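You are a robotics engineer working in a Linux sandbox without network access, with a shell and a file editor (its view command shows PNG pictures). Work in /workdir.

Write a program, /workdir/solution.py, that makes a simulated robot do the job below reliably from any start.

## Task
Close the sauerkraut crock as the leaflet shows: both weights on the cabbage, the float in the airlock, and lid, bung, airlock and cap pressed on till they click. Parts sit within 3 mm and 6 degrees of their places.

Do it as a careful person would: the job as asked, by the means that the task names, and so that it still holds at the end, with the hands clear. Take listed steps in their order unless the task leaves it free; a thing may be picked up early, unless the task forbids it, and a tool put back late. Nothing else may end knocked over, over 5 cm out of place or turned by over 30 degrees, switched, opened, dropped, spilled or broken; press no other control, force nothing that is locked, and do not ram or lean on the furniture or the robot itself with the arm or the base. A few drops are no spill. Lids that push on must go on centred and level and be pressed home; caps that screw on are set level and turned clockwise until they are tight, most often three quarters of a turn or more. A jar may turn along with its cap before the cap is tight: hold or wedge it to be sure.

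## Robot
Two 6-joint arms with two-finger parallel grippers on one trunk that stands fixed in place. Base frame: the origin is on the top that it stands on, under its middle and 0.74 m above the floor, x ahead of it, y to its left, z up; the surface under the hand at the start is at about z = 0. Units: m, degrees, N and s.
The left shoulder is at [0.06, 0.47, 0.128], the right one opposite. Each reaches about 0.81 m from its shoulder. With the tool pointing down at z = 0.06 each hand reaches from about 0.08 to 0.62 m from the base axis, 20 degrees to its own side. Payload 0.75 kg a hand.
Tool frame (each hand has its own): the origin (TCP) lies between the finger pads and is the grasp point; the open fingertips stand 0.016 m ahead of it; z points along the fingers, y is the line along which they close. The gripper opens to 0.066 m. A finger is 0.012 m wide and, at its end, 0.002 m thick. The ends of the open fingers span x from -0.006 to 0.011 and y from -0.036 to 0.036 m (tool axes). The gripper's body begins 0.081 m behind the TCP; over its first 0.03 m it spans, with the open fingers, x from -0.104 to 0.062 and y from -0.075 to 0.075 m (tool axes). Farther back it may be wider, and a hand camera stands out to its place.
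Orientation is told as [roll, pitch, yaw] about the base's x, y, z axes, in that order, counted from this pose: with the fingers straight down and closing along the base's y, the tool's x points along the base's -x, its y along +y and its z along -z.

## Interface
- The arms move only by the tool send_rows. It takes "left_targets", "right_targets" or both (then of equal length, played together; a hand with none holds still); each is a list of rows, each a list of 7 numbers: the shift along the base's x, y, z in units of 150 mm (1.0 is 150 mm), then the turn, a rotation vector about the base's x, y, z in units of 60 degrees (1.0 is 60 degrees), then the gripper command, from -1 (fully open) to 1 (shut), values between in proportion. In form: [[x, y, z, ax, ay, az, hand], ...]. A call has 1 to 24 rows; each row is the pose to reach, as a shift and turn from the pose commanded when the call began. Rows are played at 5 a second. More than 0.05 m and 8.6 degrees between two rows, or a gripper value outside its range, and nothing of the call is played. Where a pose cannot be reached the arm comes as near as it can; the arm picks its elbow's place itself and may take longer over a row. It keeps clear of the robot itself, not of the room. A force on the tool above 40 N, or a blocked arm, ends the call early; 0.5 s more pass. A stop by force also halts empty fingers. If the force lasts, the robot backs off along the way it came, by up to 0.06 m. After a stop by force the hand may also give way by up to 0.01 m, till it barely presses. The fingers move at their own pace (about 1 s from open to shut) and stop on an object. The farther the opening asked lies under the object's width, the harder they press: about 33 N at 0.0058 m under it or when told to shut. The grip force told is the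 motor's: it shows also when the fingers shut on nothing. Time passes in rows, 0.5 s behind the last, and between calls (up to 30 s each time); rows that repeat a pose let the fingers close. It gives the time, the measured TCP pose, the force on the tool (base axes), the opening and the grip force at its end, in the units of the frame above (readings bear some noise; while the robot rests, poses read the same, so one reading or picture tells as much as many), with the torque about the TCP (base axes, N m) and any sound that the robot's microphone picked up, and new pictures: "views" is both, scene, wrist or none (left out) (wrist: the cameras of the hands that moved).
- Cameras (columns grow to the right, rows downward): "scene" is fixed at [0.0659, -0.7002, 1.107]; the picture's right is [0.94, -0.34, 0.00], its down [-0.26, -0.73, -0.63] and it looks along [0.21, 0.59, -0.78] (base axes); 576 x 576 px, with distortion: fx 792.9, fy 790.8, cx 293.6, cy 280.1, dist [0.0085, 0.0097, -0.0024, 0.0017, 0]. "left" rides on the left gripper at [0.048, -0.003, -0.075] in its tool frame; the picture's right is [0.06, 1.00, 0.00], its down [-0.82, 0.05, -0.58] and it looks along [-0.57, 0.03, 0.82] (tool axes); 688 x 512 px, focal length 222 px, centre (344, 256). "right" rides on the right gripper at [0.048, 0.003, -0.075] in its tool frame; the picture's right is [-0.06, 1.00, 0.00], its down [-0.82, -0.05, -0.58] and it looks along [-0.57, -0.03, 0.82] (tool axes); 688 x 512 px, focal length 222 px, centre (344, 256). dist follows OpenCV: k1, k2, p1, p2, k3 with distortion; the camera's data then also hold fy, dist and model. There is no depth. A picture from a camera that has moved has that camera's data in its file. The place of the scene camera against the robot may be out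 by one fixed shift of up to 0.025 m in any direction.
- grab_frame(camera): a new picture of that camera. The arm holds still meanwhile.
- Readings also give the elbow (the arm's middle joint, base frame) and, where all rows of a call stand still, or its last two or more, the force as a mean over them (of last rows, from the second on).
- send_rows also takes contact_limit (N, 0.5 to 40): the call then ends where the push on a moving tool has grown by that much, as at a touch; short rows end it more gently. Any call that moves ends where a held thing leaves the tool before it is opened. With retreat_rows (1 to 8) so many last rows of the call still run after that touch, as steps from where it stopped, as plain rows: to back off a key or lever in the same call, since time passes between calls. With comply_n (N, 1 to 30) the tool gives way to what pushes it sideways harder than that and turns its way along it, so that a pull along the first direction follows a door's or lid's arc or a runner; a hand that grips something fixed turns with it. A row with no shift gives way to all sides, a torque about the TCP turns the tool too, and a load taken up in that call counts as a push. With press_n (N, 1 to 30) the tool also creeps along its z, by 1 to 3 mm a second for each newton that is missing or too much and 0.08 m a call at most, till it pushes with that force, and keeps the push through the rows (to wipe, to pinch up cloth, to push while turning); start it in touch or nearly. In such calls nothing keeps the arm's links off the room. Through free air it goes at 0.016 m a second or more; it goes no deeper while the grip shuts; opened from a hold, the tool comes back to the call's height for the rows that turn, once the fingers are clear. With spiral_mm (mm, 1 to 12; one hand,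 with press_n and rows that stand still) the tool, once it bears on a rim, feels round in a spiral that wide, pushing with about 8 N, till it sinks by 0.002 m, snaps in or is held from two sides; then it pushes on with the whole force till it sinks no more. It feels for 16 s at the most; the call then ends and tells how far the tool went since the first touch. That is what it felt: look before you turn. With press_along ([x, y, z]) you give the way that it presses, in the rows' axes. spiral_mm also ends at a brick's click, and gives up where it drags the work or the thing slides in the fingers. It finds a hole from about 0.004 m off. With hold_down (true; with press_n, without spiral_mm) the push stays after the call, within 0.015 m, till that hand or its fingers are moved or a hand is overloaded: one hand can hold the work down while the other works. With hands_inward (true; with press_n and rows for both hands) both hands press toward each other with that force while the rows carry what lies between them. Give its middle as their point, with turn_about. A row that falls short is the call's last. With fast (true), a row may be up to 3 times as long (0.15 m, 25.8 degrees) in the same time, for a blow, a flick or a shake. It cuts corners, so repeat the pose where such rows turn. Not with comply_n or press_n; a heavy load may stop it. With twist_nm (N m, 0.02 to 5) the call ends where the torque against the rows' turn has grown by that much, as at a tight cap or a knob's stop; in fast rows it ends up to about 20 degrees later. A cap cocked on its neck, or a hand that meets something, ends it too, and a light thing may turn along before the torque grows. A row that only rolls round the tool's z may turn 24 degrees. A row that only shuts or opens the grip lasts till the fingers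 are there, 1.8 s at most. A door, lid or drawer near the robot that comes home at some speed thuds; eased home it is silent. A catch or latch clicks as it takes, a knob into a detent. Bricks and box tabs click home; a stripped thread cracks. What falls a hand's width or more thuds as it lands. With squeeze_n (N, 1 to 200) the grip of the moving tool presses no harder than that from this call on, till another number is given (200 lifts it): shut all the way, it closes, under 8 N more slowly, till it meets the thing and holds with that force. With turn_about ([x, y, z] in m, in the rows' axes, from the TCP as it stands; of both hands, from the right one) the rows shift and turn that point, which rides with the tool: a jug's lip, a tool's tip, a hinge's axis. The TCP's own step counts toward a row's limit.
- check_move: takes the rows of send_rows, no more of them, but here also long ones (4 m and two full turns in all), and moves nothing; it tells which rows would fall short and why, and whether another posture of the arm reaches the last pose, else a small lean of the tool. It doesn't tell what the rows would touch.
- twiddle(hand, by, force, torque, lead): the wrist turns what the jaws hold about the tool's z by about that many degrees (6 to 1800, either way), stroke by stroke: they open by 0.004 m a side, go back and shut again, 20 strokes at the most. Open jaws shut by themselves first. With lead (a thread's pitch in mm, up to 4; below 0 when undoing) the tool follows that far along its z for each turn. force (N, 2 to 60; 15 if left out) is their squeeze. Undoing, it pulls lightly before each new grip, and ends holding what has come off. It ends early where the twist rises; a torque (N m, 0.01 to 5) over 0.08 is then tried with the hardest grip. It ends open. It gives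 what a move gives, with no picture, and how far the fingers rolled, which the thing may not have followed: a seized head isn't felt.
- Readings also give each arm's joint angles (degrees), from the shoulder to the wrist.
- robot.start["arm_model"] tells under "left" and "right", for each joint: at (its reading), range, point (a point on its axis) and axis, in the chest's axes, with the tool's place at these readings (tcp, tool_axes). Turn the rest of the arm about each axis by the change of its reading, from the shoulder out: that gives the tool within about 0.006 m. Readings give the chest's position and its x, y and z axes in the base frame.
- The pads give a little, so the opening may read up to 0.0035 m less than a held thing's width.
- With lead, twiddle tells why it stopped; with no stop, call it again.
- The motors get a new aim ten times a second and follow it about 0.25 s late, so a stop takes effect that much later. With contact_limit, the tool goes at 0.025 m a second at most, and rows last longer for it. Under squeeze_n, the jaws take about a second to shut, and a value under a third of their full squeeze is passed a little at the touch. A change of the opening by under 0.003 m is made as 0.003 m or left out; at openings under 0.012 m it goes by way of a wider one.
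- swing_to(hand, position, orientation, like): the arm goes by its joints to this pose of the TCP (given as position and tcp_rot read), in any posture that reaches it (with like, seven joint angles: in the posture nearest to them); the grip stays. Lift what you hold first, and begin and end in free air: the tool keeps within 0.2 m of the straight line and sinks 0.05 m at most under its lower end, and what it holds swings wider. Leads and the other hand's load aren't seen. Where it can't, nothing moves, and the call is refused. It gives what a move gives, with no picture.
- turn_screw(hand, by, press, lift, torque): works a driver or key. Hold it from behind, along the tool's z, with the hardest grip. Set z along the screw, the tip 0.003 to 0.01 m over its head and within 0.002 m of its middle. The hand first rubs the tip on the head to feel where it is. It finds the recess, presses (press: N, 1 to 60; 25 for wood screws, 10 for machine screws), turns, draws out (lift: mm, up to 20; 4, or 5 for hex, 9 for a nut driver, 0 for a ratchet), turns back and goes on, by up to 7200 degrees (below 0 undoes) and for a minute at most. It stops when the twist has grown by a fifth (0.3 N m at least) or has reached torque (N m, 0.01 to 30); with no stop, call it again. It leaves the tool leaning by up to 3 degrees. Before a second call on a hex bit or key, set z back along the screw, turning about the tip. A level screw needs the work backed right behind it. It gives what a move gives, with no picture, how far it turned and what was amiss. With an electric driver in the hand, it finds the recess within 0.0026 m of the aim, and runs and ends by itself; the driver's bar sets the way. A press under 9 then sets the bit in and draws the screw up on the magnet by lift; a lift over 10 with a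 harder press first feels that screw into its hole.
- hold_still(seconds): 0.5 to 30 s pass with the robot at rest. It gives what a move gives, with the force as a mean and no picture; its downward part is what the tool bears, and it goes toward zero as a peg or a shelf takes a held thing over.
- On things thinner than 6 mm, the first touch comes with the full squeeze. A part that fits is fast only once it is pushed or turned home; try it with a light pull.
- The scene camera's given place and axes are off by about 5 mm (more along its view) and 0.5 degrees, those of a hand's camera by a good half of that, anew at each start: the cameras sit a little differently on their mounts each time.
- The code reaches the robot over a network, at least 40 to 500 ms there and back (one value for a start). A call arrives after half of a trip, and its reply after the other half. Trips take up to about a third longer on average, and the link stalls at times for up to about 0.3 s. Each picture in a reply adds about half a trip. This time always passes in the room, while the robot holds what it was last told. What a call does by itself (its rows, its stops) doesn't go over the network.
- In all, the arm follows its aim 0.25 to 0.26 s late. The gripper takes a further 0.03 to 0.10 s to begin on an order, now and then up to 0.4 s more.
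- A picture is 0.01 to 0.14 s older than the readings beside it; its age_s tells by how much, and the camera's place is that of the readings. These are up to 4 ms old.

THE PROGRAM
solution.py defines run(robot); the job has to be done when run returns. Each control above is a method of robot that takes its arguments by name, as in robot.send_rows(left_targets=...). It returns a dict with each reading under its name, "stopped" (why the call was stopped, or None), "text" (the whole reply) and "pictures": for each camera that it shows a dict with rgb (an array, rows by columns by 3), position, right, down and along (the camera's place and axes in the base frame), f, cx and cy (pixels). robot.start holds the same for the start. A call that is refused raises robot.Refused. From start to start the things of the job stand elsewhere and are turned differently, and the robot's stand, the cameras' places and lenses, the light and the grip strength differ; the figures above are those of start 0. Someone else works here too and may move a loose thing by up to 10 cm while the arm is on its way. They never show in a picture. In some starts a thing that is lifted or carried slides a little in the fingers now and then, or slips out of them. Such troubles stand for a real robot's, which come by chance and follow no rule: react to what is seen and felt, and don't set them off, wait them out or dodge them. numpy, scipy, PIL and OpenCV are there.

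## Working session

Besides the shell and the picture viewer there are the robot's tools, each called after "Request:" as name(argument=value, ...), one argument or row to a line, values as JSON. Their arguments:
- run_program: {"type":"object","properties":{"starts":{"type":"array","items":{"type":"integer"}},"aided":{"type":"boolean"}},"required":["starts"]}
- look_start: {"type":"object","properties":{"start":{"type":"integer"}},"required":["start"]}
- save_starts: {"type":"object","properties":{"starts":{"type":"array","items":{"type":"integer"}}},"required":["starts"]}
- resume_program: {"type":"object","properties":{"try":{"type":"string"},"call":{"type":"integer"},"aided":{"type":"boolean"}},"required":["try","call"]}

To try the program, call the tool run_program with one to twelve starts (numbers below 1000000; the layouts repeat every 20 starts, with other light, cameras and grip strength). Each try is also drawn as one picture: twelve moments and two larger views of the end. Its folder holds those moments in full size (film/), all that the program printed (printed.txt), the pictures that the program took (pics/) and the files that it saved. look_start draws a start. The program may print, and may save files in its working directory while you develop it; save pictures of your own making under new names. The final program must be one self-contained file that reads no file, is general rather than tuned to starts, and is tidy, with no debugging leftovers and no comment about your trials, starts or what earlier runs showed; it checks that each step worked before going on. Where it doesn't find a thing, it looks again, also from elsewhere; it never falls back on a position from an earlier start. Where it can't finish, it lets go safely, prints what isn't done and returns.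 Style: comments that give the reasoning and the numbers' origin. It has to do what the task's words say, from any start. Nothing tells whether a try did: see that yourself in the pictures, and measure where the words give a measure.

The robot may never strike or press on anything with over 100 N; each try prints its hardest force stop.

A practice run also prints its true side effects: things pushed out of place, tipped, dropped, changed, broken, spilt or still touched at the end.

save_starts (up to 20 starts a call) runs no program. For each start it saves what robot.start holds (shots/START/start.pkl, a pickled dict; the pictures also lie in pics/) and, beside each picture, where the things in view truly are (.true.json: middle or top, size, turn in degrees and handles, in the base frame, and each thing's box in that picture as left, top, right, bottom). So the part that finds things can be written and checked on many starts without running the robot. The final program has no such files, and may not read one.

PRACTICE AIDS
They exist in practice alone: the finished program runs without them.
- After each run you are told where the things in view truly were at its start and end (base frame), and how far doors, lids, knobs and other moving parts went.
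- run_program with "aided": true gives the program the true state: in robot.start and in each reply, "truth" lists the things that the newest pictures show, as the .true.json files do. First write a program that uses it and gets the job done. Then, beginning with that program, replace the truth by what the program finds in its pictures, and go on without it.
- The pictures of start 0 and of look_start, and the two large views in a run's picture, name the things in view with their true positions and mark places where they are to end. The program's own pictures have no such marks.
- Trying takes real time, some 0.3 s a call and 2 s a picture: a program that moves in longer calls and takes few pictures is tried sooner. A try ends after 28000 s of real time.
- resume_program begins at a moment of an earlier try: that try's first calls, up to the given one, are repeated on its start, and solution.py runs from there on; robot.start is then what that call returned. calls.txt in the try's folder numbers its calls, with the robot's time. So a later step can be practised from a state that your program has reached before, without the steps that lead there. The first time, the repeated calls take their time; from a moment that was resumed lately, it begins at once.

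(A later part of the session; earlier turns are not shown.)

```bash
sed -n 1010,1500p /workdir/solution.py
```

```text
STIFFNESS = np.array([60, 230, 250, 22, 80, 12])
# How far each joint sags for each metre of lever at the hand's middle: by the arm's own
# weight, and with a weight or the lid in the fingers.  At long reach that comes to 2 or 3 cm.
SAG, LOADED_SAG = np.array([[0, 2.6, 1.5, 7, 3, 0], [0, 3.2, 2.1, 12, 6, 0]]) * DEG
FULL_SQUEEZE = 200  # the interface's number for no limit
FORCE_STOP = 40  # N at which the robot ends a call
# What counts as the same miss in a fine move: sideways, in height, in tilt and in turn.
FINE = np.array([0.3 * MM, 0.3 * MM, MM, DEG, DEG, 0.5 * DEG])


def dead_band(q):
    """How far friction lets each joint rest behind its aim: half the motion lost when it turns back.

    The shoulder's grows with its load, that is with the wrist's reach.  The wrist joints run freely."""
    reach = norm(links("left", q)[3][..., :2, 3] - SHOULDER["left"][:2], axis=-1)
    return (np.array([0.26, 0.05, 0.45, 0, 0, 0]) + 1.45 * reach[..., None] * np.eye(6)[1]) * DEG


def length_of(twist):
    """How far a twist shifts, and how far it turns."""
    return np.stack([norm(twist[..., :3], axis=-1), norm(twist[..., 3:], axis=-1)], -1)


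def densely(path, step):
    """Joint angles along straight legs through the path, at most a step apart."""
    legs = [np.linspace(start, end, 2 + int(abs(end - start).max() / step))[1:] for start, end in zip(path, path[1:])]
    return np.vstack([path[0], *legs])


class Arm:
    def __init__(self, robot, world, side):
        self.robot, self.world, self.side = robot, world, side
        self.offsets = []  # of the camera's reading from the tool's, which has a small fixed error
        self.read(robot.start)
        self.load = None  # the part in the fingers
        self.width = 0.0  # how wide it is between them
        self.in_hand = None  # its pose in the tool frame
        self.aim = self.q + self.sag(self.q)  # the joint angles that the motors are aiming at
        self.lead = np.zeros(6)  # how far friction keeps them behind that, by the way that they last moved
        self.grip = -1.0
        self.clicks = 0  # push fits heard to take, less those heard to pop apart

    def read(self, reply):
        turned = Rotation.from_euler("xyz", reply[self.side + "_tcp_rot"], degrees=True).as_matrix()
        self.reading = axes_pose(turned, reply[self.side + "_position"]) @ TOOL_DOWN
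        offset = np.median(self.offsets, axis=0) if self.offsets else np.zeros(6)
        self.q = inverse(self.side, nudged(self.reading, offset))[0]
        self.gap = reply[self.side + "_finger_gap"]
        self.force = np.array(reply[self.side + "_force"])

    @property
    def tool(self):
        return self.world.tool(self.side, self.q)

    def sag(self, q):
        middle = (forward(self.side, q) @ shift(-Z * HAND_LENGTH / 2))[..., :3, 3]
        heavy = self.load and self.load.shape in (WEIGHT, LID)
        return jacobian(self.side, q, middle)[..., 2, :] * (LOADED_SAG if heavy else SAG)

    def send(self, aims, **options):
        """Play joint aims as rows.  Returns why the robot stopped early, if it did."""
        for first in range(0, len(aims), 24):
            batch = np.array(aims[first:first + 24])
            rows = between(forward(self.side, self.aim), forward(self.side, batch)) / ROW_UNITS
            rows = np.c_[rows, np.full(len(rows), self.grip)]
            try:
                reply = self.robot.send_rows(**{self.side + "_targets": rows.tolist()}, views="none", **options)
            except self.robot.Refused as refusal:
                raise Setback(f"a move of the {self.side} arm was refused: {refusal}") from refusal
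            self.read(reply)
            heard = str(reply.get("heard"))
            self.clicks += ("snap" in heard or "click" in heard) - ("pop" in heard)
            for aim, band in zip(batch, dead_band(batch)):
                self.aim, self.lead = aim, np.clip(self.lead + aim - self.aim, -band, band)
            # After a stop, or a row that fell short, the robot counts from where the tool is.
            if reply["stopped"] or "out of reach" in reply["text"]:
                self.aim, self.lead = self.q, np.zeros(6)
                return reply["stopped"] or "out of reach"
        return None

    def off_walls(self, path):
        """The path with the upper arm leant back no farther than the walls allow; the forearm keeps its slope."""
        sideways = np.sin(path[:, 0])
        room = abs(np.where(sideways > 0, *self.world.walls) - SHOULDER[self.side][1]) - ELBOW_BACK[1]
        limit = np.arcsin(room / np.maximum(ELBOW_BACK[0] * abs(sideways), room))
        return path + np.outer(np.maximum(-limit - path[:, 1], 0), [0, 1, -1, 0, 0, 0])

    def follow(self, path, pace=1.0, rest=1):
        """Move through free air along a path of joint angles, easing in and out, at this share of the top speed."""
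        path = self.off_walls(densely([self.q, *path], 0.25 * DEG))
        leads = [self.lead]
        for step, band in zip(np.diff(path, axis=0), dead_band(path[1:])):
            leads.append(np.clip(leads[-1] + 5 * step, -band, band))
        aims = np.vstack([self.aim, (path + leads + self.sag(path))[1:]])
        poses = forward(self.side, aims)
        progress = np.r_[0, np.cumsum((length_of(between(poses[:-1], poses[1:])) / ROW).max(1) + 1e-9)]
        share = np.linspace(0, 1, 2 + int(1.5 * progress[-1] / pace))[1:]
        marks = np.r_[3 * share**2 - 2 * share**3, np.ones(rest)] * progress[-1]
        stopped = self.send(np.stack([np.interp(marks, progress, joint) for joint in aims.T], 1))
        if stopped and "blocked" in stopped:
            # A few degrees back along the way take the arm off what it has met.
            self.send(aims[abs(path - self.q).max(1).argmin()::-8][:4])
        if stopped:
            raise Setback(f"the {self.side} arm was stopped: {stopped}")
        # Counting from where the arm has got to keeps the errors of these estimates from adding up.
        self.aim = self.q + self.lead + self.sag(self.q)

    def glide(self, tool, pace=0.3):
        """Move straight to a pose through free air; it lands within some millimetres."""
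        step = between(self.tool, tool)
        shares = np.linspace(0, 1, 2 + int((length_of(step) / [0.01, 3 * DEG]).max()))[1:]
        path = self.world.joints(self.side, nudged(self.tool, np.outer(shares, step)))[0]
        self.follow(np.clip(path, Q_LOW - 5 * DEG, Q_HIGH + 3 * DEG), pace)

    def rise(self, height):
        self.glide(raised(self.tool, height))

    def levers(self, spot):
        return jacobian(self.side, self.q + self.world.errors[UNKNOWNS[self.side]][:6], carry(self.tool, spot))

    def lower(self, tool, spot, within=MM, step=7 * MM):
        """Come down to a pose in short steps, with a spot of the tool frame kept right over its place.

        The three big joints stick by millimetres whenever they turn back, so each keeps to its way
        unless it is far out, and the wrist mends the rest.  It ends early where the hand stops
        following, at about 10 N.  Returns how high the spot still is."""
        stalls, behind = 0, 0.0
        for _ in range(8 + int(length_of(between(self.tool, tool))[0] / step)):
            miss = between(self.tool @ shift(spot), tool @ shift(spot))
            height, aside, levers = -miss[2], norm(miss[:2]), self.levers(spot)
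            if (aside < within and height < MM) or (stalls > 1 and behind > min(9 * MM, 2 * height)):
                break
            way = np.linalg.solve(levers, miss)
            far = abs(way) > (0.3 if height > 9 * MM else 0.9) * DEG
            lead = np.sign(np.where(far | (self.lead == 0), way, self.lead)) * dead_band(self.q)
            # Less than the whole rest is asked for, since a joint that breaks loose adds to it.
            drop = min(step, height if height < 3 * MM else 0.7 * height)
            if aside > within + 0.2 * height or (lead * self.lead < 0).any():
                drop = min(drop, 0.2 * height)
            wanted = np.r_[0.8 * miss[:2], -drop, 0.5 * miss[3:]]
            bounds = np.where(lead > 0, 0, -4 * DEG), np.where(lead < 0, 0, 4 * DEG)
            change = lsq_linear(np.vstack([levers / FINE[:, None], np.eye(6) / (4 * DEG)]),
                                np.r_[wanted / FINE, np.zeros(6)], bounds).x
            if self.send([self.aim + change + lead - self.lead] * 3):
                break
            asked, sunk = -levers[2] @ change, height + between(self.tool @ shift(spot), tool @ shift(spot))[2]
            behind = max(0, behind + asked - sunk)
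            stalls = stalls + 1 if sunk < 0.3 * asked or asked < 0.5 * MM < behind else 0
        return -between(self.tool @ shift(spot), tool @ shift(spot))[2]

    def press(self, spot, travel, shove=False):
        """Push straight down at a spot, harder and harder, until something clicks.

        Each joint's aim runs ahead by just what makes it bear its share, so the hand neither
        tips nor pushes sideways.  The push ends if the spot sinks by more than this travel.
        The force reading includes friction, so the robot's stop can come too soon for a stiff
        fit; a shove adds the last 15 N in a single row, which the stop is too slow to prevent."""
        clicks, start, height = self.clicks, self.aim, carry(self.tool, spot)[2]
        down = np.linalg.solve(self.levers(spot), -np.eye(6)[2])
        per_newton = -self.levers(spot)[2] / STIFFNESS
        stopped, sunk = None, 0.0
        for force in np.arange(5, 60, 4):
            aim = start + sunk * down + force * per_newton
            stopped = self.send([(self.aim + aim) / 2, aim, aim])
            sunk = np.clip(height - carry(self.tool, spot)[2], sunk, sunk + 6 * MM)
            if stopped or self.clicks > clicks or sunk > travel:
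                break
            if norm(self.force) > FORCE_STOP - 6:
                stopped = self.send([aim + 15 * per_newton] * 3) if shove else None
                break
        if not stopped:
            self.send(np.linspace(self.aim, start + sunk * down, 7)[1:])

    def set_gap(self, gap, squeeze=FULL_SQUEEZE):
        """Open or shut the fingers to this gap; at 0 they grip with the squeeze given."""
        self.grip = float(np.clip(1 - 2 * gap / OPEN_GAP, -1, 1))
        self.send([self.aim] * 5, squeeze_n=squeeze)


# ---------------------------------------------------------------------------
# Planning: which hand takes a part how, and by which way it gets there.
# ---------------------------------------------------------------------------
# The spot on the pads that bears on a part, and how far the pads' corners reach beyond it.
PAD = FINGER_MIDDLE + Z * 0.012
PAD_AHEAD, PAD_ASIDE = FINGER_TIP - PAD[2], 5.5 * MM
SPINS = turn(2, np.arange(-180, 180, 10) * DEG)
HOVER = 0.05
RELEASE = 0.01  # how much wider than the part the fingers open to let it go
CRACK = 3.2 * MM  # just over the least change of the opening that the gripper makes
# The mast between the arms, as (x, y, z, radius).
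MAST = np.array([(-0.2 * z, 0, z, 0.05) for z in np.arange(0, 0.5, 0.04)])
# The robot refuses to move a hand into a cylinder around each arm's stand; its size is from check_move.
STAND_RADIUS, STAND_HEIGHT = 0.11, 0.085
FINGER_BALLS, HAND_BALLS = 12, len(hand_balls(0))

# A way to hold a part: the width that is gripped, the gap to come with, the squeeze in N, and
# the tool's poses in the part's frame.
Hold = namedtuple("Hold", "width opening squeeze grasps")
Plan = namedtuple("Plan", "cost part arm hold grasp goal")


def spins_of(shape):
    return SPINS if shape.round else np.eye(4)[None]


def across(shape, lowest):
    """Grasps at every lean about the line on which the fingers close, with their tips down to this height."""
    leans = (np.arange(-50, 51, 10) if shape in (WEIGHT, LID) else np.arange(-180, 180, 7.5)) * DEG
    corner = PAD_AHEAD * abs(np.cos(leans)) + PAD_ASIDE * abs(np.sin(leans))
    # Taken from below, a part stands on its top, and the tips have to stay off the table.
    heights = np.minimum(lowest + corner, np.where(abs(leans) > np.pi / 2, shape.height - 3 * MM - corner, np.inf))
    poses = aimed(np.outer(heights, Z) + shape.middle * Y, 0, leans) @ shift(-PAD)
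    if shape.round:
        return poses
    return np.vstack([poses, shift(shape.middle) @ turn(2, np.pi) @ shift(-shape.middle) @ poses])


# The fingertips stay 2 to 3 mm above what lies below them.  The rubber and
# the thin plastic are held lightly, so that they keep their shape.
HOLDS = {shape: Hold(width * MM, opening * MM, squeeze, across(shape, lowest * MM))
         for shape, width, opening, squeeze, lowest in [
             (WEIGHT, 12, 27, FULL_SQUEEZE, 17.5), (LID, 46, 66, FULL_SQUEEZE, 22.5), (BUNG, 36, 60, 9, 18),
             (CUP, 37, 54, 14, 46), (FLOAT, 23, 50, 12, 26), (CAP, 44, 66, 14, 3)]}
# An airlock that lies crosswise at the end of the arm's reach can still be
# fetched by the two ends of its barrel, with the fingertips just short of the stem.
BY_ENDS = Hold(55 * MM, OPEN_GAP, 14,
               shift(BARREL) @ turn(0, [np.pi / 2, -np.pi / 2]) @ shift(-PAD - Z * (7 * MM + PAD_AHEAD)))


class Planner:
    def __init__(self, world, arms):
        self.world, self.arms = world, arms
        self.shunned = []  # tool poses at which something went wrong

    def other(self, arm):
        return self.arms[1 - self.arms.index(arm)]

    def parked(self, arm):
        """Out at the arm's own side, high enough to be over everything, looking across the table."""
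        out = np.sign(SHOULDER[arm.side][1])
        return self.world.joints(arm.side, aimed([0.32, out * 0.45, 0.29], -out * 70 * DEG, 0))[0]

    def room_for(self, points, but=()):
        """Distance from points to the table and to all that stands on it."""
        room = np.minimum(points[..., 2], self.world.room_at(points))
        from_stand = np.minimum(*(norm((points - shoulder)[..., :2], axis=-1) for shoulder in SHOULDER.values()))
        room = np.minimum(room, box_distance(from_stand - STAND_RADIUS, points[..., 2] - STAND_HEIGHT))
        for part in self.world.parts:
            if part not in but:
                room = np.minimum(room, part.shape.distance(carry(inv(part.pose), points)))
        return room

    def clearance(self, arm, q, gap, other_q, but=()):
        """The least room around the arm.  All but the fingers' ends count as 5 mm thicker."""
        centres, radii = self.world.balls(arm.side, q, gap)
        radii = radii + 5 * MM * (np.arange(len(radii)) >= FINGER_BALLS)
        room = np.minimum(centres[..., 1] - self.world.walls[0], self.world.walls[1] - centres[..., 1]) + 5 * MM
        room[..., :HAND_BALLS] = np.minimum(room[..., :HAND_BALLS], self.room_for(centres[..., :HAND_BALLS, :], but))
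        others, sizes = self.world.balls(self.other(arm).side, other_q, OPEN_GAP)
        for *centre, size in np.vstack([np.c_[others, sizes][FINGER_BALLS:], MAST]):
            room = np.minimum(room, norm(centres - centre, axis=-1) - size)
        return (room - radii).min(-1)

    def effort(self, arm, tools, gap, but=()):
        """How awkward it is to come down to these tool poses; infinite where it can't be done."""
        q, span = self.world.joints(arm.side, np.stack([tools, raised(tools, HOVER)]))
        spare = np.minimum(q - Q_LOW, Q_HIGH - q).min((0, -1))
        stretch = FULL_REACH - span.max(0)
        # Jaws that aren't level would meet a lying part one before the other.
        askew, lean = tools[..., 2, 1], lean_of(tools @ TOOL_DOWN)
        # A camera that looks level hardly sees the crock below the load, nor how far off the load is.
        downwards = -(tools @ CAMERA_MOUNT[arm.side])[..., 2, 2]
        possible = (spare > 0) & (stretch > 0.01) & (abs(askew) < 0.36) & (lean < 100 * DEG) & (downwards > -0.1)
        room = np.full(possible.shape, -1.0)
        room[possible] = self.clearance(arm, q[:, possible], gap, self.parked(self.other(arm)), but).min(0)
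        # The forearm's roll is the softest joint, so the tool should lean in the arm's plane.
        cost = (0.02 / np.maximum(stretch, 0.01) + np.exp(-spare / (5 * DEG)) + 3 * np.sin(q[0, ..., 3]) ** 2
                + 0.05 * q[0, ..., 5] ** 2 + lean**2 + 200 * askew**2 + 3 * np.exp(-np.maximum(room, 0) / 0.004)
                + 5 * np.maximum(0.3 - downwards, 0))
        for tool in self.shunned:
            near = norm(tools[..., :3, 3] - tool[:3, 3], axis=-1) < 0.08
            cost = cost + 2 * near * np.exp(-norm(tools[..., :3, :3] - tool[:3, :3], axis=(-2, -1)) ** 2 / 0.4)
        return np.where(room > 0, cost, np.inf)

    def efforts(self, part, pose, hold, gap):
        """The effort for each arm, each turn about a round part's axis and each grasp, with the part at a pose."""
        tools = pose @ spins_of(part.shape)[:, None] @ hold.grasps
        costs = np.array([self.effort(arm, tools, gap, [part]) for arm in self.arms])
        if part.shape is FLOAT:
            # From near its axis the camera would see only its top, and not how it leans.
            off_axis = norm((hold.grasps @ CAMERA_MOUNT["left"])[:, :2, 3], axis=1)
            costs += 2 * np.exp(-(off_axis / 0.03) ** 4)
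        return costs

    def plans(self, part, hold, goals):
        """For each goal, the best plan to take the part there."""
        taking, plans = self.efforts(part, part.pose, hold, hold.opening), []
        for goal in goals:
            costs = taking.min(1) + self.efforts(part, goal, hold, hold.width + RELEASE).min(1)
            arm, grasp = np.unravel_index(costs.argmin(), costs.shape)
            spin = spins_of(part.shape)[taking[arm, :, grasp].argmin()]
            plans.append(Plan(costs.min(), part, self.arms[arm], hold, spin @ hold.grasps[grasp], goal))
        return plans

    def spare_places(self, part):
        """Poses in which the part could be laid on bare table, with room for the fingers around it."""
        spots = TABLE[::7, ::7][self.world.bare[::7, ::7]]
        spots = spots[(spots[:, 0] > 0.15) & (spots[:, 0] < 0.55) & (abs(spots[:, 1]) < 0.45)]
        room = self.world.room_at(spots)
        for other in self.world.parts:
            if other is not part:
                room = np.minimum(room, norm((spots - other.middle)[:, :2], axis=1) - other.shape.radius)
        spots = spots[np.argsort(-room)[:max(3, np.count_nonzero(room > max(part.shape.radius, 0.04) + 0.04))]][:24]
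        # A part that has tipped over may take several moves to right; none of them tips it further.
        usual, *fallen = RESTS[part.shape]
        rests = [usual] + [rest for rest in fallen if lean_of(rest) < lean_of(part.pose) + 45 * DEG]
        return np.array([shift(spot) @ spin @ rest for rest in rests for spot in spots
                         for spin in (SPINS[::4] if lies(rest) or not part.shape.round else SPINS[:1])])

    def relay(self, part, goals):
        """The plan to lay the part where it is best taken anew, for one of the goals; its cost is that of both ways."""
        usual, places, plans = HOLDS[part.shape], self.spare_places(part), []

        def efforts(poses, hold, gap):
            return np.array([self.efforts(part, pose, hold, gap).min(1) for pose in poses])

        stopping = efforts(places, usual, usual.opening)
        onwards = (stopping + efforts(goals, usual, usual.width + RELEASE).min(0)).min((1, 2))
        for hold in [usual, BY_ENDS] if part.shape is CUP and lies(part.pose) else [usual]:
            # The usual hold is the surer one.
            laying = stopping if hold is usual else efforts(places, hold, hold.opening) + 5
            costs = (efforts([part.pose], hold, hold.opening) + laying).min((1, 2)) + onwards
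            plans.append(self.plans(part, hold, [places[costs.argmin()]])[0]._replace(cost=costs.min()))
        return min(plans, key=lambda plan: plan.cost)

    def route(self, arm, end):
        """Joint angles for a way up, across and down: the lowest with room to spare."""
        ends = np.array([arm.q, end])
        tools = self.world.tool(arm.side, ends)
        far = norm(tools[0, :3, 3] - tools[1, :3, 3]) > 0.08
        best = None
        for height in ([] if far else [0.0]) + [0.17, 0.21, 0.25, 0.29, 0.33]:
            tops = shift(np.outer(np.maximum(height - tools[:, 2, 3], 0), Z)) @ tools
            path = [ends[0], *np.clip(self.world.joints(arm.side, tops)[0], Q_LOW, Q_HIGH), ends[1]]
            q = arm.off_walls(densely(path, 2 * DEG))
            room = self.clearance(arm, q, arm.gap, self.other(arm).q)
            along = self.world.tool(arm.side, q)
            if arm.load:
                outline = carry(along @ arm.in_hand, np.vstack(arm.load.shape.pieces)[::3])
                room = np.minimum(room, self.room_for(outline).min(-1))
            # Near its ends the way can't have more room than they have.
            gone = norm(along[:, None, :3, 3] - tools[:, :3, 3], axis=-1)
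            shortfall = (np.minimum(0.04 if arm.load else 0.03, (room[[0, -1]] + 0.25 * gone).min(1)) - room).max()
            if best is None or shortfall < best[0] - 2 * MM:
                best = shortfall, room.min(), path
            if shortfall < 3 * MM:
                break
        return best[2][1:]


# ---------------------------------------------------------------------------
# The job.
# ---------------------------------------------------------------------------
# The leaflet's order.  For each part: the height of the mouth that it goes into, and the heights of
# its lower end when the fingers let go and when it is in place.  They follow from the parts' sizes.
# The fingers don't fit into the airlock, so they let the float go with their tips 5 mm over its rim.
# For a part that has to click, push is the gap and the height at which the fingertips can press on it:
# beside the lid's collar, around the bung's hole, just inside the airlock's rim, on top of the cap.
Step = namedtuple("Step", "shape mouth release seat push")
STEPS = [Step(shape, *np.multiply(heights, MM), push and tuple(np.multiply(push, MM))) for shape, heights, push in [
    (WEIGHT, (135, 98, 98), None), (WEIGHT, (135, 98, 98), None), (LID, (135, 127, 127), (66, 147)),
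    (BUNG, (163, 149, 149), (22, 175)), (CUP, (175, 153, 153), (18, 222)), (FLOAT, (230, 209, 189), None),
    (CAP, (230, 217, 217), (12, 233))]]
LID_STEP, LID_TOP, TUBE_TOP = STEPS[2], 147 * MM, 222 * MM
# Where a mouth may truly be, along and across the camera's view, the likeliest place first:
# a picture tells the distance least well.
PROBES = np.array(sorted(itertools.product(np.arange(-4, 4.1, 0.25), repeat=2),
                         key=lambda probe: np.hypot(probe[0], 1.4 * probe[1]))) * MM
# The play of the tightest fit, the cap's on the airlock; this many goes cover 3 mm all round.
PLAY, GOES = 1.3 * MM, 12
# Poses of the left hand for a look round, as (x, y, z, heading, lean); the right hand's
# are their mirror images.  They cover the table and turn every wrist joint.
SURVEY = [(0.27, 0.21, 0.28, -15, 12), (0.38, 0.2, 0.27, -125, 0), (0.22, 0.1, 0.28, 35, -10),
          (0.36, 0.22, 0.27, 110, 8), (0.34, 0.3, 0.28, -95, 20)]
CLEAR_HEIGHT = 0.28  # with the TCP this high the fingers are over the closed crock
# A plan that costs more than this has the arm at a limit or the hand close to something.
AWKWARD = 10
# How many moves a step may take, and how often the same setback may come.
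ATTEMPTS, REPEATS = 24, 5


class Missing(Setback):
    """A part has to be looked for afresh.  It is gone if the fingers have felt that it isn't there."""

    def __init__(self, part, why="doesn't show where it was", gone=False):
        super().__init__(f"the {part.shape.name} {why}")
        self.part, self.gone = part, gone


class Job:
    def __init__(self, robot):
        self.robot = robot
        self.world = World()
        self.arms = [Arm(robot, self.world, side) for side in SIDES]
        self.planner = Planner(self.world, self.arms)
        # Until the crock is seen, its pose only says where a search begins: in the middle of the arms' reach.
        self.crock = Part(CROCK, shift(0.35 * X), FOUND)  # its shape grows by all that has clicked onto it
        self.fitted = []  # the parts of the steps that are done
        self.last_seen = {}  # for a shape that is missing: its last pose, and whether it is surely gone from there
        self.rounds = Counter()  # how often each arm has looked round
        self.view = None  # the latest
        self.drift = np.zeros(3)  # how far from where it is believed to be that view shows the crock's top
        self.overview = [self.view_of(arm, robot.start["pictures"][arm.side]) for arm in self.arms]
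        self.chosen = None  # the pose that the part in hand was taken for
        self.earlier_clicks = 0  # those that aren't the present part's
        self.setback = None  # the last one, until the hands are clear of it

    # -- looking ------------------------------------------------------------

    def view_of(self, arm, picture):
        view = View(arm.side, picture, arm.gap)
        arm.q = view.q
        arm.offsets.append(between(arm.reading, view.read_tool))
        if self.world.seat_support[arm.side] < 0.95 and arm.grip == -1 and not arm.load:
            self.world.find_fingers(view)
        self.world.aim(view)
        other = self.planner.other(arm)
        view.mask_robot(*self.world.balls(other.side, other.q, other.gap))
        view.carried = [(each.load.shape, each.tool @ each.in_hand) for each in self.arms if each.load]
        self.view = view
        return view

    def picture(self, arm):
        return self.view_of(arm, self.robot.grab_frame(camera=arm.side)["pictures"][arm.side])

    def pictures_from(self, arm, poses):
        """A picture from each pose, or from a little above it where something tall is in the way."""
        views = []
        for pose in poses:
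            tools = shift(np.outer(np.arange(0.03 if arm.load else 0, 0.1, 0.01), Z)) @ pose
            q = np.clip(self.world.joints(arm.side, tools)[0], Q_LOW, Q_HIGH)
            room = self.planner.clearance(arm, q, arm.gap, self.planner.parked(self.planner.other(arm)))
            free = (room > 5 * MM) & (self.planner.room_for(tools[:, :3, 3]) > HOVER)
            if free.any():
                self.go_to(arm, tools[free.argmax()])
                views.append(self.picture(arm))
        return views

    def look_round(self, arm):
        """Pictures of the whole table, from other places each time; the arm ends parked."""
        out, rounds = np.sign(SHOULDER[arm.side][1]), self.rounds[arm]
        self.rounds[arm] += 1
        aside = shift(carry(turn(2, 100 * DEG * rounds), 0.04 * X * min(rounds, 1)))
        views = self.pictures_from(arm, [aside @ aimed([x, out * y, z], out * heading * DEG, lean * DEG)
                                         for x, y, z, heading, lean in SURVEY])
        self.park(arm)
        return views + [self.picture(arm)]

    def look_over(self, arm, place):
        """Pictures of a place and its surroundings, with the fingers hiding a different side in each."""
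        way = (place - SHOULDER[arm.side])[:2]
        position = np.r_[SHOULDER[arm.side][:2] + way * np.clip(norm(way), 0.3, 0.42) / norm(way), 0.28]
        pose = aimed(position, np.arctan2(way[1], way[0]), np.clip(2 * (norm(way) - 0.4), 0, 0.5))
        return self.pictures_from(arm, pose @ turn(2, np.array([-50, 50]) * DEG))

    def survey(self):
        """Find the parts, calibrate both arms on them and map the rest of the table.

        Called again, it starts afresh with more pictures from the arms that are still in doubt."""
        world, views = self.world, self.overview
        for arm in self.arms:
            self.park(arm)
        for arm in self.arms:
            if not world.calibrated(arm.side):
                # A close view of the crock ties an arm to the other one most surely.
                views += self.look_over(arm, self.crock.middle) if self.crock in world.parts else []
                views += self.look_round(arm)
        world.parts.clear()
        world.solve()
        for view in views:
            world.learn_tint(view)
        # The big parts come first: with the arms calibrated on them the small ones are told more surely.
        for shape in (CROCK, LID, WEIGHT, WEIGHT, CAP, BUNG, FLOAT, CUP):
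            for place in world.discover(views, shape, RESTS[shape][:1])[:1]:
                part = world.add(Part(shape, levelled(shape, place[0][2].pose, RESTS[shape]), FOUND))
                for merit, view, result in place:
                    # Poor matches, and those that have the part the other way round, would spoil the rest.
                    if merit > 1.5 and length_of(between(part.pose, result.pose))[1] < 30 * DEG:
                        world.record(view, part, result)
                world.solve()
                if shape is CUP:
```

```bash
sed -n 1500,1968p /workdir/solution.py
```

```text
                if shape is CUP:
                    world.check_stem(views, part)
        # Now that all is known roughly, each sighting is made again from a close guess.
        for view in views:
            world.aim(view)
            for part in world.parts:
                part.sightings = [sighting for sighting in part.sightings if sighting[1] is not view.q]
            world.update(view, world.parts)
        world.map_table(views)
        self.crock = next((part for part in world.parts if part.shape is CROCK), self.crock)

    def search(self, shape, rests, last, gone=False, views=()):
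        """Find a part afresh: in these views and around the pose in which it was last seen, then all over the table.

        It may rest in one of the given ways or, after a fall, askew on something else."""
        world, views, near = self.world, list(views), last[:3, 3]
        arms = sorted(self.arms, key=lambda arm: norm(near - SHOULDER[arm.side]) + bool(arm.load))
        for thorough, arm in itertools.product((False, True), arms):
            views += self.look_round(arm) if thorough else self.look_over(arm, near)
            finds = [(place[0][0] - 0.1 * askew, askew, place[0][2].pose) for askew in (False, True)
                     for place in world.discover(views, shape, rests, askew)[:1]]
            # It may also be just where it was, and have been hidden or badly lit.
            prior = belief(last, shift(near), *NUDGED)
            stayed = [fit(view, shape, last, prior, world.things(view), 4) for view in views if not gone]
            finds += [(1 + result.support, False, result.pose) for result in filter(convincing, stayed)]
            merit, askew, pose = max(finds, key=lambda find: find[0], default=(0, False, None))
            # A doubtful match will do only when the whole table has shown nothing better.
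            if merit > (1.5 if thorough and arm is arms[1] else 1.7):
                part = Part(shape, pose, ASKEW) if askew else Part(shape, levelled(shape, pose, rests), FOUND)
                world.add(part)
                if shape is CUP and lies(part.pose):
                    world.check_stem(views, part)
                for view in views:
                    world.aim(view)
                    world.update(view, [part])
                # A look-alike or a picture of the part doesn't stay in place from one view to the next.
                if len(part.sightings) > 1:
                    world.map_table(views)
                    return part
                world.remove(part)
        raise Setback(f"the {shape.name} is nowhere to be seen")

    def find_crock(self):
        """Once the lid is on, the crock is known by that."""
        shape, height = (LID, LID_STEP.seat) if len(self.fitted) > 2 else (CROCK, 0.0)
        found = self.search(shape, [raised(RESTS[shape][0], height)], self.on_axis(height))
        self.world.remove(found)
        self.relocate(self.world.add(self.crock), found.pose)

    def relocate(self, part, pose):
        """Believe a part to be at a new pose.  What lies in the crock goes with it."""
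        if not part.level:
            return self.world.move(part, pose, ASKEW)
        pose = levelled(part.shape, pose, [part.anchor])
        if part is self.crock:
            for inside in set(self.fitted) & set(self.world.parts):
                self.relocate(inside, shift((pose - part.pose)[:3, 3]) @ inside.pose)
        self.world.move(part, pose, NUDGED)

    def refit_load(self, arm, view):
        """See how the part lies in the fingers now: it may have slid down or swung between the pads."""
        if arm.gap < arm.width / 2:
            raise Setback(f"the {arm.load.shape.name} slipped out of the fingers")
        shape, held, pad = arm.load.shape, view.tool @ arm.in_hand, view.tool @ shift(PAD)
        best = fit(view, shape, held, belief(held, pad, MM, 0.3 * DEG), [], 3)
        # Some other pose nearly always fits a little better, so a slide has to be clearly more likely.
        merit = best.support + 0.15 if best else 0
        for sunk, swung in itertools.product((0, 3, 7, 12), (0, -8, 8)) if merit < 1 else []:
            guess = raised(pad @ turn(1, swung * DEG) @ inv(pad) @ held, -sunk * MM)
            prior = belief(guess, pad, np.array([2, 1, 2]) * MM, np.array([1, 3, 2]) * DEG)
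            result, rarity = fit(view, shape, guess, prior, [], 12), 0.003 * sunk + 0.01 * abs(swung)
            if result and result.support - rarity > merit:
                best, merit = result, result.support - rarity
        # The black bung may hardly show against the fingers; then it is taken to lie as it did.
        if best and best.support > 0.4:
            arm.in_hand = inv(view.tool) @ best.pose
            view.carried = [(shape, best.pose)]

    def look(self, arm, *wanted):
        """Take a picture and bring everything in it up to date.  The wanted parts have to show."""
        world, view = self.world, self.picture(arm)
        if arm.load:
            self.refit_load(arm, view)
        for part in wanted:
            here, nearby = world.track(view, part), world.track(view, part, NUDGED if part.level else ASKEW)
            if nearby and nearby.support > (here.support + 0.08 if here else 0):
                self.relocate(part, nearby.pose)
        results = world.update(view, world.parts)
        # The calibration leaves half a millimetre unexplained, but much the same in nearby postures.
        seen, top = results.get(self.crock) and world.track(view, self.crock), Z * self.crock.shape.height
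        self.drift = (carry(seen.pose, top) - carry(self.crock.pose, top)) * [1, 1, 0] if seen else np.zeros(3)
        for part in wanted:
            if not results[part]:
                raise Missing(part)
        return view

    # -- moving -------------------------------------------------------------

    def travel(self, arm, q):
        try:
            arm.follow(self.planner.route(arm, q), pace=0.8 if arm.load else 1.0, rest=2)
        except Setback:
            self.planner.shunned.append(self.world.tool(arm.side, q))
            raise

    def go_to(self, arm, tool):
        self.park(self.planner.other(arm))
        self.travel(arm, np.clip(self.world.joints(arm.side, tool)[0], Q_LOW, Q_HIGH))

    def away(self, arm):
        return abs(arm.q - self.planner.parked(arm)).max() > 6 * DEG

    def park(self, arm):
        if self.away(arm):
            self.travel(arm, self.planner.parked(arm))

    # -- handling -----------------------------------------------------------

    def take(self, plan):
        arm, part, hold = plan.arm, plan.part, plan.hold
        arm.set_gap(hold.opening)
        self.go_to(arm, raised(part.pose @ plan.grasp, HOVER))
        view = self.look(arm, part)
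        if part.shape is CUP and lies(part.pose) and self.world.check_stem([view], part):
            raise Setback("the airlock lies the other way round")
        arm.glide(raised(part.pose @ plan.grasp, 0.6 * HOVER))
        self.look(arm, part)
        short = arm.lower(part.pose @ plan.grasp, PAD, step=9 * MM)
        if short > 3 * MM:
            if part.middle[2] > CABBAGE:
                # Nothing else is up there, so the part itself must lie higher than it seemed, and so askew.
                self.world.move(part, raised(part.pose, short / 2), ASKEW)
            raise Setback(f"the fingers met something beside the {part.shape.name}")
        arm.set_gap(0, hold.squeeze)
        if not 0.65 * hold.width < arm.gap < hold.width + 5 * MM:
            raise Missing(part, "isn't between the fingers as expected", gone=arm.gap < 2 * MM)
        # The pads draw the part to their middle, but it still stands on its floor.
        view = self.picture(arm)
        drawn = self.world.track(view, part, NUDGED if part.level else ASKEW)
        arm.load, arm.width, arm.in_hand = part, hold.width, inv(view.tool) @ (drawn.pose if drawn else part.pose)
        self.world.remove(part)
        arm.rise(HOVER)

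    def best_goal(self, arm, goals, drop=6 * MM):
        """Of these poses for the load, and their turns about its axis, the one that the arm reaches best.

        A part that is held lower down than planned has to be let go higher up, by this drop at the most."""
        goals = (np.asarray(goals)[:, None] @ spins_of(arm.load.shape)).reshape(-1, 4, 4)
        for lift in np.arange(0, drop + MM, 2 * MM):
            costs = self.planner.effort(arm, raised(goals, lift) @ inv(arm.in_hand), arm.gap + RELEASE)
            if np.isfinite(costs.min()):
                return raised(goals[costs.argmin()], lift)
        return None

    def let_go(self, arm, pose, spread, slack=RELEASE):
        """Leave the load at about this pose: open the fingers by the slack, rise clear, and open them wide."""
        arm.load.restart(pose, spread)
        self.world.add(arm.load)
        arm.load = None
        arm.set_gap(arm.width + slack)
        if arm.gap < arm.width + slack - 2 * MM:
            # They have opened against something, and would pull it up with them.
            arm.set_gap(arm.gap - CRACK)
        arm.rise(0.045)
        arm.set_gap(OPEN_GAP)

    def set_aside(self, arm, places):
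        part, shape, goal = arm.load, arm.load.shape, self.best_goal(arm, places)
        if goal is None:
            raise Setback(f"there is no place to lay the {shape.name} down")
        self.go_to(arm, raised(goal, 0.03) @ inv(arm.in_hand))
        self.look(arm)
        if arm.lower(goal @ inv(arm.in_hand), carry(arm.in_hand, shape.middle), within=4 * MM, step=9 * MM) > 5 * MM:
            raise Setback(f"the {shape.name} met something on its way down to the table")
        self.let_go(arm, levelled(shape, arm.tool @ arm.in_hand, RESTS[shape]), NUDGED)
        self.look(arm, part)

    # -- the leaflet's steps --------------------------------------------------

    def on_axis(self, height):
        return shift(carry(self.crock.pose, Z * height) + self.drift)

    def goals_for(self, step):
        """The poses in which to let the part go.  The first weight may be turned any way; the second faces it."""
        if step.shape is not WEIGHT:
            return [self.on_axis(step.release)]
        if self.fitted:
            return [self.on_axis(step.release) @ turn(2, yaw_of(self.fitted[0].pose) + np.pi)]
        return self.on_axis(step.release) @ SPINS

    def loose(self, shape):
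        return [part for part in self.world.parts if part.shape is shape and part not in self.fitted]

    def sits(self, part, step, within):
        """Whether a part lies within this distance of its place, and within the task's 6 degrees less a margin."""
        facing = step.shape is WEIGHT and self.fitted and part is not self.fitted[0]
        yaw = yaw_of(self.fitted[0].pose) + np.pi if facing else yaw_of(part.pose)
        miss = between(part.pose @ shift(part.shape.middle),
                       self.on_axis(step.seat) @ turn(2, yaw) @ shift(part.shape.middle))
        return (length_of(miss) < [within, 5 * DEG]).all()

    def clicks(self):
        return sum(arm.clicks for arm in self.arms)

    def clicked(self, step):
        """Whether this step's part has been heard to take, and not to pop off again."""
        return bool(step.push) and self.clicks() > self.earlier_clicks

    def plan_for(self, step):
        goals, parts = self.goals_for(step), self.loose(step.shape)
        # One that lies amiss in the crock is in the way of the other.
        parts = [part for part in parts if part.middle[2] > CABBAGE][:1] or parts
        options = [self.planner.plans(part, HOLDS[step.shape], goals) for part in parts]
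        if len(options) == 2:
            # The turn of the first weight has to suit the second too.
            costs = np.minimum([[plan.cost for plan in plans] for plans in options], 2 * AWKWARD)
            totals = 1.01 * costs + np.roll(costs[::-1], len(goals) // 2, axis=1)
            return sum(options, [])[totals.argmin()]
        return min(options[0], key=lambda plan: plan.cost)

    def vantage(self, arm, hover):
        """A pose beside this one from which the crock shows past the lid.  The hand tilts only if it has to."""
        ways, tilts = np.tile(SPINS[::3, :3, 0], (3, 1)), np.repeat([0, -25 * DEG, 25 * DEG], len(SPINS[::3]))
        tools = shift(0.18 * ways + np.outer(abs(np.sin(tilts)), Z) * LID.radius) @ hover @ turn(1, tilts)
        room = self.planner.room_for(carry(tools @ arm.in_hand, np.vstack(LID.pieces))).min(-1)
        costs = self.planner.effort(arm, tools, arm.gap) + 10 * abs(tilts) + 100 * (room < 0.025)
        view = copy.copy(self.view)
        for index, tool in enumerate(tools):
            view.tool, view.pose = tool, tool @ self.world.seat[arm.side]
            costs[index] += 2000 / (1 + view.in_sight(CROCK, self.crock.pose, [(LID, tool @ arm.in_hand)]))
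        return tools[costs.argmin()] if np.isfinite(costs.min()) else hover

    def wrong_end(self, arm):
        """Note that the load's closed end is down, and return the setback that this is."""
        arm.in_hand = end_for_end(arm.in_hand, arm.load.shape.middle)
        arm.load.pose = arm.tool @ arm.in_hand
        return Setback(f"the {arm.load.shape.name} is upside down")

    def insert(self, arm, step, goal):
        """Bring the load over its seat, lower it in and, if it is a push fit, press it home."""
        part, release = arm.load, goal[2, 3] - self.crock.pose[2, 3]
        self.earlier_clicks = self.clicks()

        def over(height, aside=np.zeros(3)):
            """The tool's pose with the load at this height, and this far off the crock's axis."""
            return shift(aside) @ self.on_axis(height) @ turn(2, yaw_of(goal)) @ inv(arm.in_hand)

        wanted = [self.crock]
        if step.shape is LID:
            # The lid hides the crock once it is over it, so the last look at the crock is from beside it.
            self.go_to(arm, self.vantage(arm, over(step.mouth + 0.045)))
            self.look(arm, wanted.pop())
        self.go_to(arm, over(step.mouth + 0.04))
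        self.look(arm, *wanted)
        # A weight passes the rim a little towards the crock's middle, where it has room to spare.
        inset = -2 * MM * goal[:3, 1] * (step.shape is WEIGHT)
        entered = max(release + 2.5 * MM, step.mouth - 0.012)
        sideways = arm.tool[:3, 1] * [1, 1, 0]
        probes = inset + PROBES @ [np.cross(sideways, Z), sideways]
        for _ in range(GOES):
            arm.lower(over(step.mouth + 7 * MM, probes[0]), arm.in_hand[:3, 3], step=9 * MM)
            self.look(arm, *wanted)
            foot = arm.in_hand[:3, 3]
            # A joint that breaks loose can throw the hand 3 mm off, so it lines up again just over the mouth.
            arm.lower(over(step.mouth + 2.5 * MM, probes[0]), foot, within=0.6 * MM + norm(inset) / 2)
            height = entered + arm.lower(over(entered, probes[0]), foot)
            if height < step.mouth - 3 * MM:
                break
            # It has caught on an edge.  That rules out where it has truly been, not where it was aimed.
            caught = carry(arm.tool, foot) - carry(over(height), foot)
            probes = probes[norm(probes - caught, axis=1) > PLAY]
            arm.rise(0.025)
        else:
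            if step.shape is CAP:
                raise self.wrong_end(arm)
            raise Setback(f"the {step.shape.name} keeps catching on an edge")
        # A loose part that has met something is pushed no further.
        if step.push or height < entered + 3 * MM:
            height = release + arm.lower(over(release, probes[0] - inset), foot, within=2 * MM if step.push else MM)
        short = height - release
        if step.shape is FLOAT and short > 4 * MM and abs(height - TUBE_TOP) < 5 * MM:
            raise self.wrong_end(arm)  # only the open end goes over the airlock's inner tube
        # A weight that has slid in the fingers seems a little short; on top of the other it would be 15 mm short.
        if short > 9 * MM and not step.push:
            raise Setback(f"the {step.shape.name} doesn't go all the way in")
        seat = self.on_axis(step.seat) @ turn(2, yaw_of(goal))
        if step.push:
            if not self.clicked(step):
                arm.set_gap(0)
                arm.press(PAD, short + 4 * MM)
            # The pads may have slid down past the part's edge; only wide open are they sure to clear it.
            self.let_go(arm, seat, ASKEW, OPEN_GAP - arm.width)
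        else:
            # The float falls out of a crack; any wider, the fingers could wedge in the airlock's mouth.
            self.let_go(arm, seat, NUDGED, CRACK if step.shape is FLOAT else RELEASE)
        # A fit may take, or come apart again, as the fingers leave it; so it counts only now.
        self.look(arm, self.fasten(part, step) if self.clicked(step) else part)

    def approach(self, gap, height, but):
        """Bring a hand 4 cm over where its fingertips, this far apart, would be around the crock's axis.

        Returns the arm, the tool's pose against the axis, and the spot of the tool that is lowest."""
        leans = np.arange(-40, 41, 10) * DEG
        # A leaning finger bears with a corner of its end.
        spots = FINGER_MIDDLE + FINGER_TIP * Z + np.outer(np.sign(leans) * PAD_ASIDE, X)
        grips = SPINS[:, None] @ aimed(np.zeros(3), 0, leans) @ shift(-spots)
        costs = np.array([self.planner.effort(arm, self.on_axis(height) @ grips, gap, but) for arm in self.arms])
        if not np.isfinite(costs.min()):
            raise Setback("neither hand can come down over the crock")
        side, spin, lean = np.unravel_index(costs.argmin(), costs.shape)
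        self.arms[side].set_gap(OPEN_GAP)
        self.go_to(self.arms[side], self.on_axis(height + 0.04) @ grips[spin, lean])
        return self.arms[side], grips[spin, lean], spots[lean]

    def push_home(self, part, step):
        """Press on a part with the fingertips, which can push harder than the pads can hold."""
        gap, height = step.push
        arm, grip, spot = self.approach(gap, height, [self.crock, part])
        # From above, the lid hides the crock.
        self.look(arm, *([part] if step.shape is LID else [self.crock, part]))
        arm.set_gap(gap)
        short = arm.lower(self.on_axis(height) @ grip, spot)
        if not self.clicked(step) and short < 0.01:
            arm.press(spot, short + 6 * MM, shove=True)
        arm.rise(0.045)
        arm.set_gap(OPEN_GAP)
        if not self.clicked(step):
            raise Setback(f"the {step.shape.name} doesn't click")
        self.look(arm, self.fasten(part, step))

    def fasten(self, part, step):
        """Make a part that has clicked one with the crock, which is returned.  What it covers can be forgotten."""
        self.fitted.append(part)
        self.earlier_clicks = self.clicks()
        for each in [each for each in self.world.parts if each is self.crock or each in self.fitted]:
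            self.world.remove(each)
        self.crock.shape = self.crock.shape.topped(part.shape, step.seat)
        self.crock.restart(levelled(self.crock.shape, self.crock.pose, [np.eye(4)]), NUDGED)
        return self.world.add(self.crock)

    def find_float(self, view, step):
        """Whether a close view shows the float in its place in the airlock; if so, it is known again."""
        seat = self.on_axis(step.seat)
        result = fit(view, FLOAT, seat, belief(seat, seat, *NUDGED), self.world.things(view), 4)
        # The empty airlock's own edges can match over half of the float's outline.
        return convincing(result) and result.support > 0.7 and self.world.add(Part(FLOAT, result.pose, NUDGED))

    def find_all(self, step):
        """Make sure that the crock and the parts for this step are known."""
        if self.crock not in self.world.parts:
            self.find_crock()
        held = sum(bool(arm.load) for arm in self.arms)
        while len(self.loose(step.shape)) + held < STEPS[len(self.fitted):].count(step):
            last, gone = self.last_seen.get(step.shape, (self.on_axis(step.seat), True))
            views = []
            if not step.push and not held and norm((last - self.crock.pose)[:2, 3]) < CROCK.radius:
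                # It may have dropped right in, where the walls hide it from all but a close view.
                views = [self.look(self.approach(OPEN_GAP, step.mouth + 0.02, [self.crock])[0], self.crock)]
                if step.shape is FLOAT and self.find_float(views[0], step):
                    break
            floor = step.seat if step.shape in (WEIGHT, LID) else LID_TOP
            rests = [raised(rest, height) for height in (0, floor) for rest in RESTS[step.shape]
                     if not (upturned(rest) and step.shape in ALIKE_AT_BOTH_ENDS)]
            rests += [raised(resting(step.shape, UPRIGHT), height) for height in (step.seat, step.mouth)]
            self.search(step.shape, rests, last, gone, views)

    def fetch(self, step):
        """Take a part for this step; or, where that is awkward, first lay it somewhere better."""
        goals, plan = self.goals_for(step), self.plan_for(step)
        relay = self.planner.relay(plan.part, goals) if plan.cost > AWKWARD else plan
        if not np.isfinite(min(plan.cost, relay.cost)):
            # More pictures may show that there is room after all.
            raise Missing(plan.part, "lies where neither hand can take it to its place")
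        if relay.cost < plan.cost:
            self.take(relay)
            self.look(relay.arm)
            self.set_aside(relay.arm, [relay.goal])
        else:
            self.take(plan)
            self.chosen = plan.goal

    def attempt(self, step, tries):
        """Get one move further with a step, from whatever state things are in."""
        self.find_all(step)
        arm = next((arm for arm in self.arms if arm.load), None)
        if arm:
            self.look(arm)
            goals = [self.chosen] if step.shape is WEIGHT and not self.fitted else self.goals_for(step)
            goal = self.best_goal(arm, goals, min(6 * MM, step.mouth - step.release - 6 * MM))
            tries["insert"] += 1
            # After two goes in vain, a fresh grip may do better.
            if goal is None or tries["insert"] > 2:
                return self.set_aside(arm, self.planner.spare_places(arm.load))
            return self.insert(arm, step, goal)
        tries["insert"] = 0
        for part in self.loose(step.shape):
            # A weight is laid again if it is near the task's 3 mm.  The others are centred by what they sit in.
            if self.sits(part, step, 2.6 * MM if step.shape is WEIGHT else 6 * MM):
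                if not step.push:
                    return self.fitted.append(part)
                if self.clicked(step):
                    return self.fasten(part, step)
                if tries["push"] < 2:
                    tries["push"] += 1
                    return self.push_home(part, step)
            if step.shape is CAP and self.sits(part, step._replace(seat=step.mouth), 5 * MM):
                # Only with its closed end down can the cap rest level on the airlock's rim.
                self.world.move(part, end_for_end(part.pose, CAP.middle), NUDGED)
        tries["push"] = 0
        return self.fetch(step)

    def recover(self, setback):
        """Note what is missing, and get the hands clear of what went wrong."""
        if isinstance(setback, Missing) and setback.part in self.world.parts:
            self.last_seen[setback.part.shape] = setback.part.pose, setback.gone
            self.world.remove(setback.part)
        for arm in filter(self.away, self.arms):
            self.planner.shunned.append(arm.tool)
            arm.send([arm.aim] * 3)
            if arm.load and arm.gap < arm.width / 2:
                self.last_seen[arm.load.shape], arm.load = (arm.tool @ arm.in_hand, True), None
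            if not arm.load and arm.grip == 1:
                arm.set_gap(arm.gap + RELEASE)
            arm.rise(np.clip(CLEAR_HEIGHT - arm.tool[2, 3], 0, 0.04))
            if not arm.load:
                arm.set_gap(OPEN_GAP)

    def persist(self, action, done, limit):
        """Repeat an action, recovering from its setbacks, until it is done or clearly in vain."""
        setbacks = Counter()
        for _ in range(limit):
            if done() or max(setbacks.values(), default=0) > REPEATS:
                break
            try:
                if self.setback:
                    self.recover(self.setback)
                self.setback = None
                action()
            except (Setback, ValueError) as setback:  # the latter from a fit that has run away
                print(f"Setback: {setback}")
                setbacks[str(setback)] += 1
                self.setback = setback
        return done()

    def withdraw(self):
        """Lay down what is still held, and park both hands."""
        for arm in self.arms:
            if arm.load:
                self.set_aside(arm, self.planner.spare_places(arm.load))
        for arm in self.arms:
            self.park(arm)

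    def work(self):
        self.persist(self.survey, lambda: all(map(self.world.calibrated, SIDES)), 3)
        for number, step in enumerate(STEPS):
            tries = Counter()
            if not self.persist(lambda: self.attempt(step, tries), lambda: len(self.fitted) > number, ATTEMPTS):
                break
        clear = self.persist(self.withdraw, lambda: not any(arm.load or self.away(arm) for arm in self.arms), 4)
        undone = [f"the {step.shape.name} isn't in its place" for step in STEPS[len(self.fitted):]]
        if self.clicks() < sum(bool(step.push) for step in STEPS[:len(self.fitted)]):
            undone.append("a part that had clicked has come off again")
        if not clear:
            undone.append("the hands aren't empty and clear")
        print(f"Not done: {'; '.join(undone)}." if undone else "The crock is closed.")


def run(robot):
    Job(robot).work()
```

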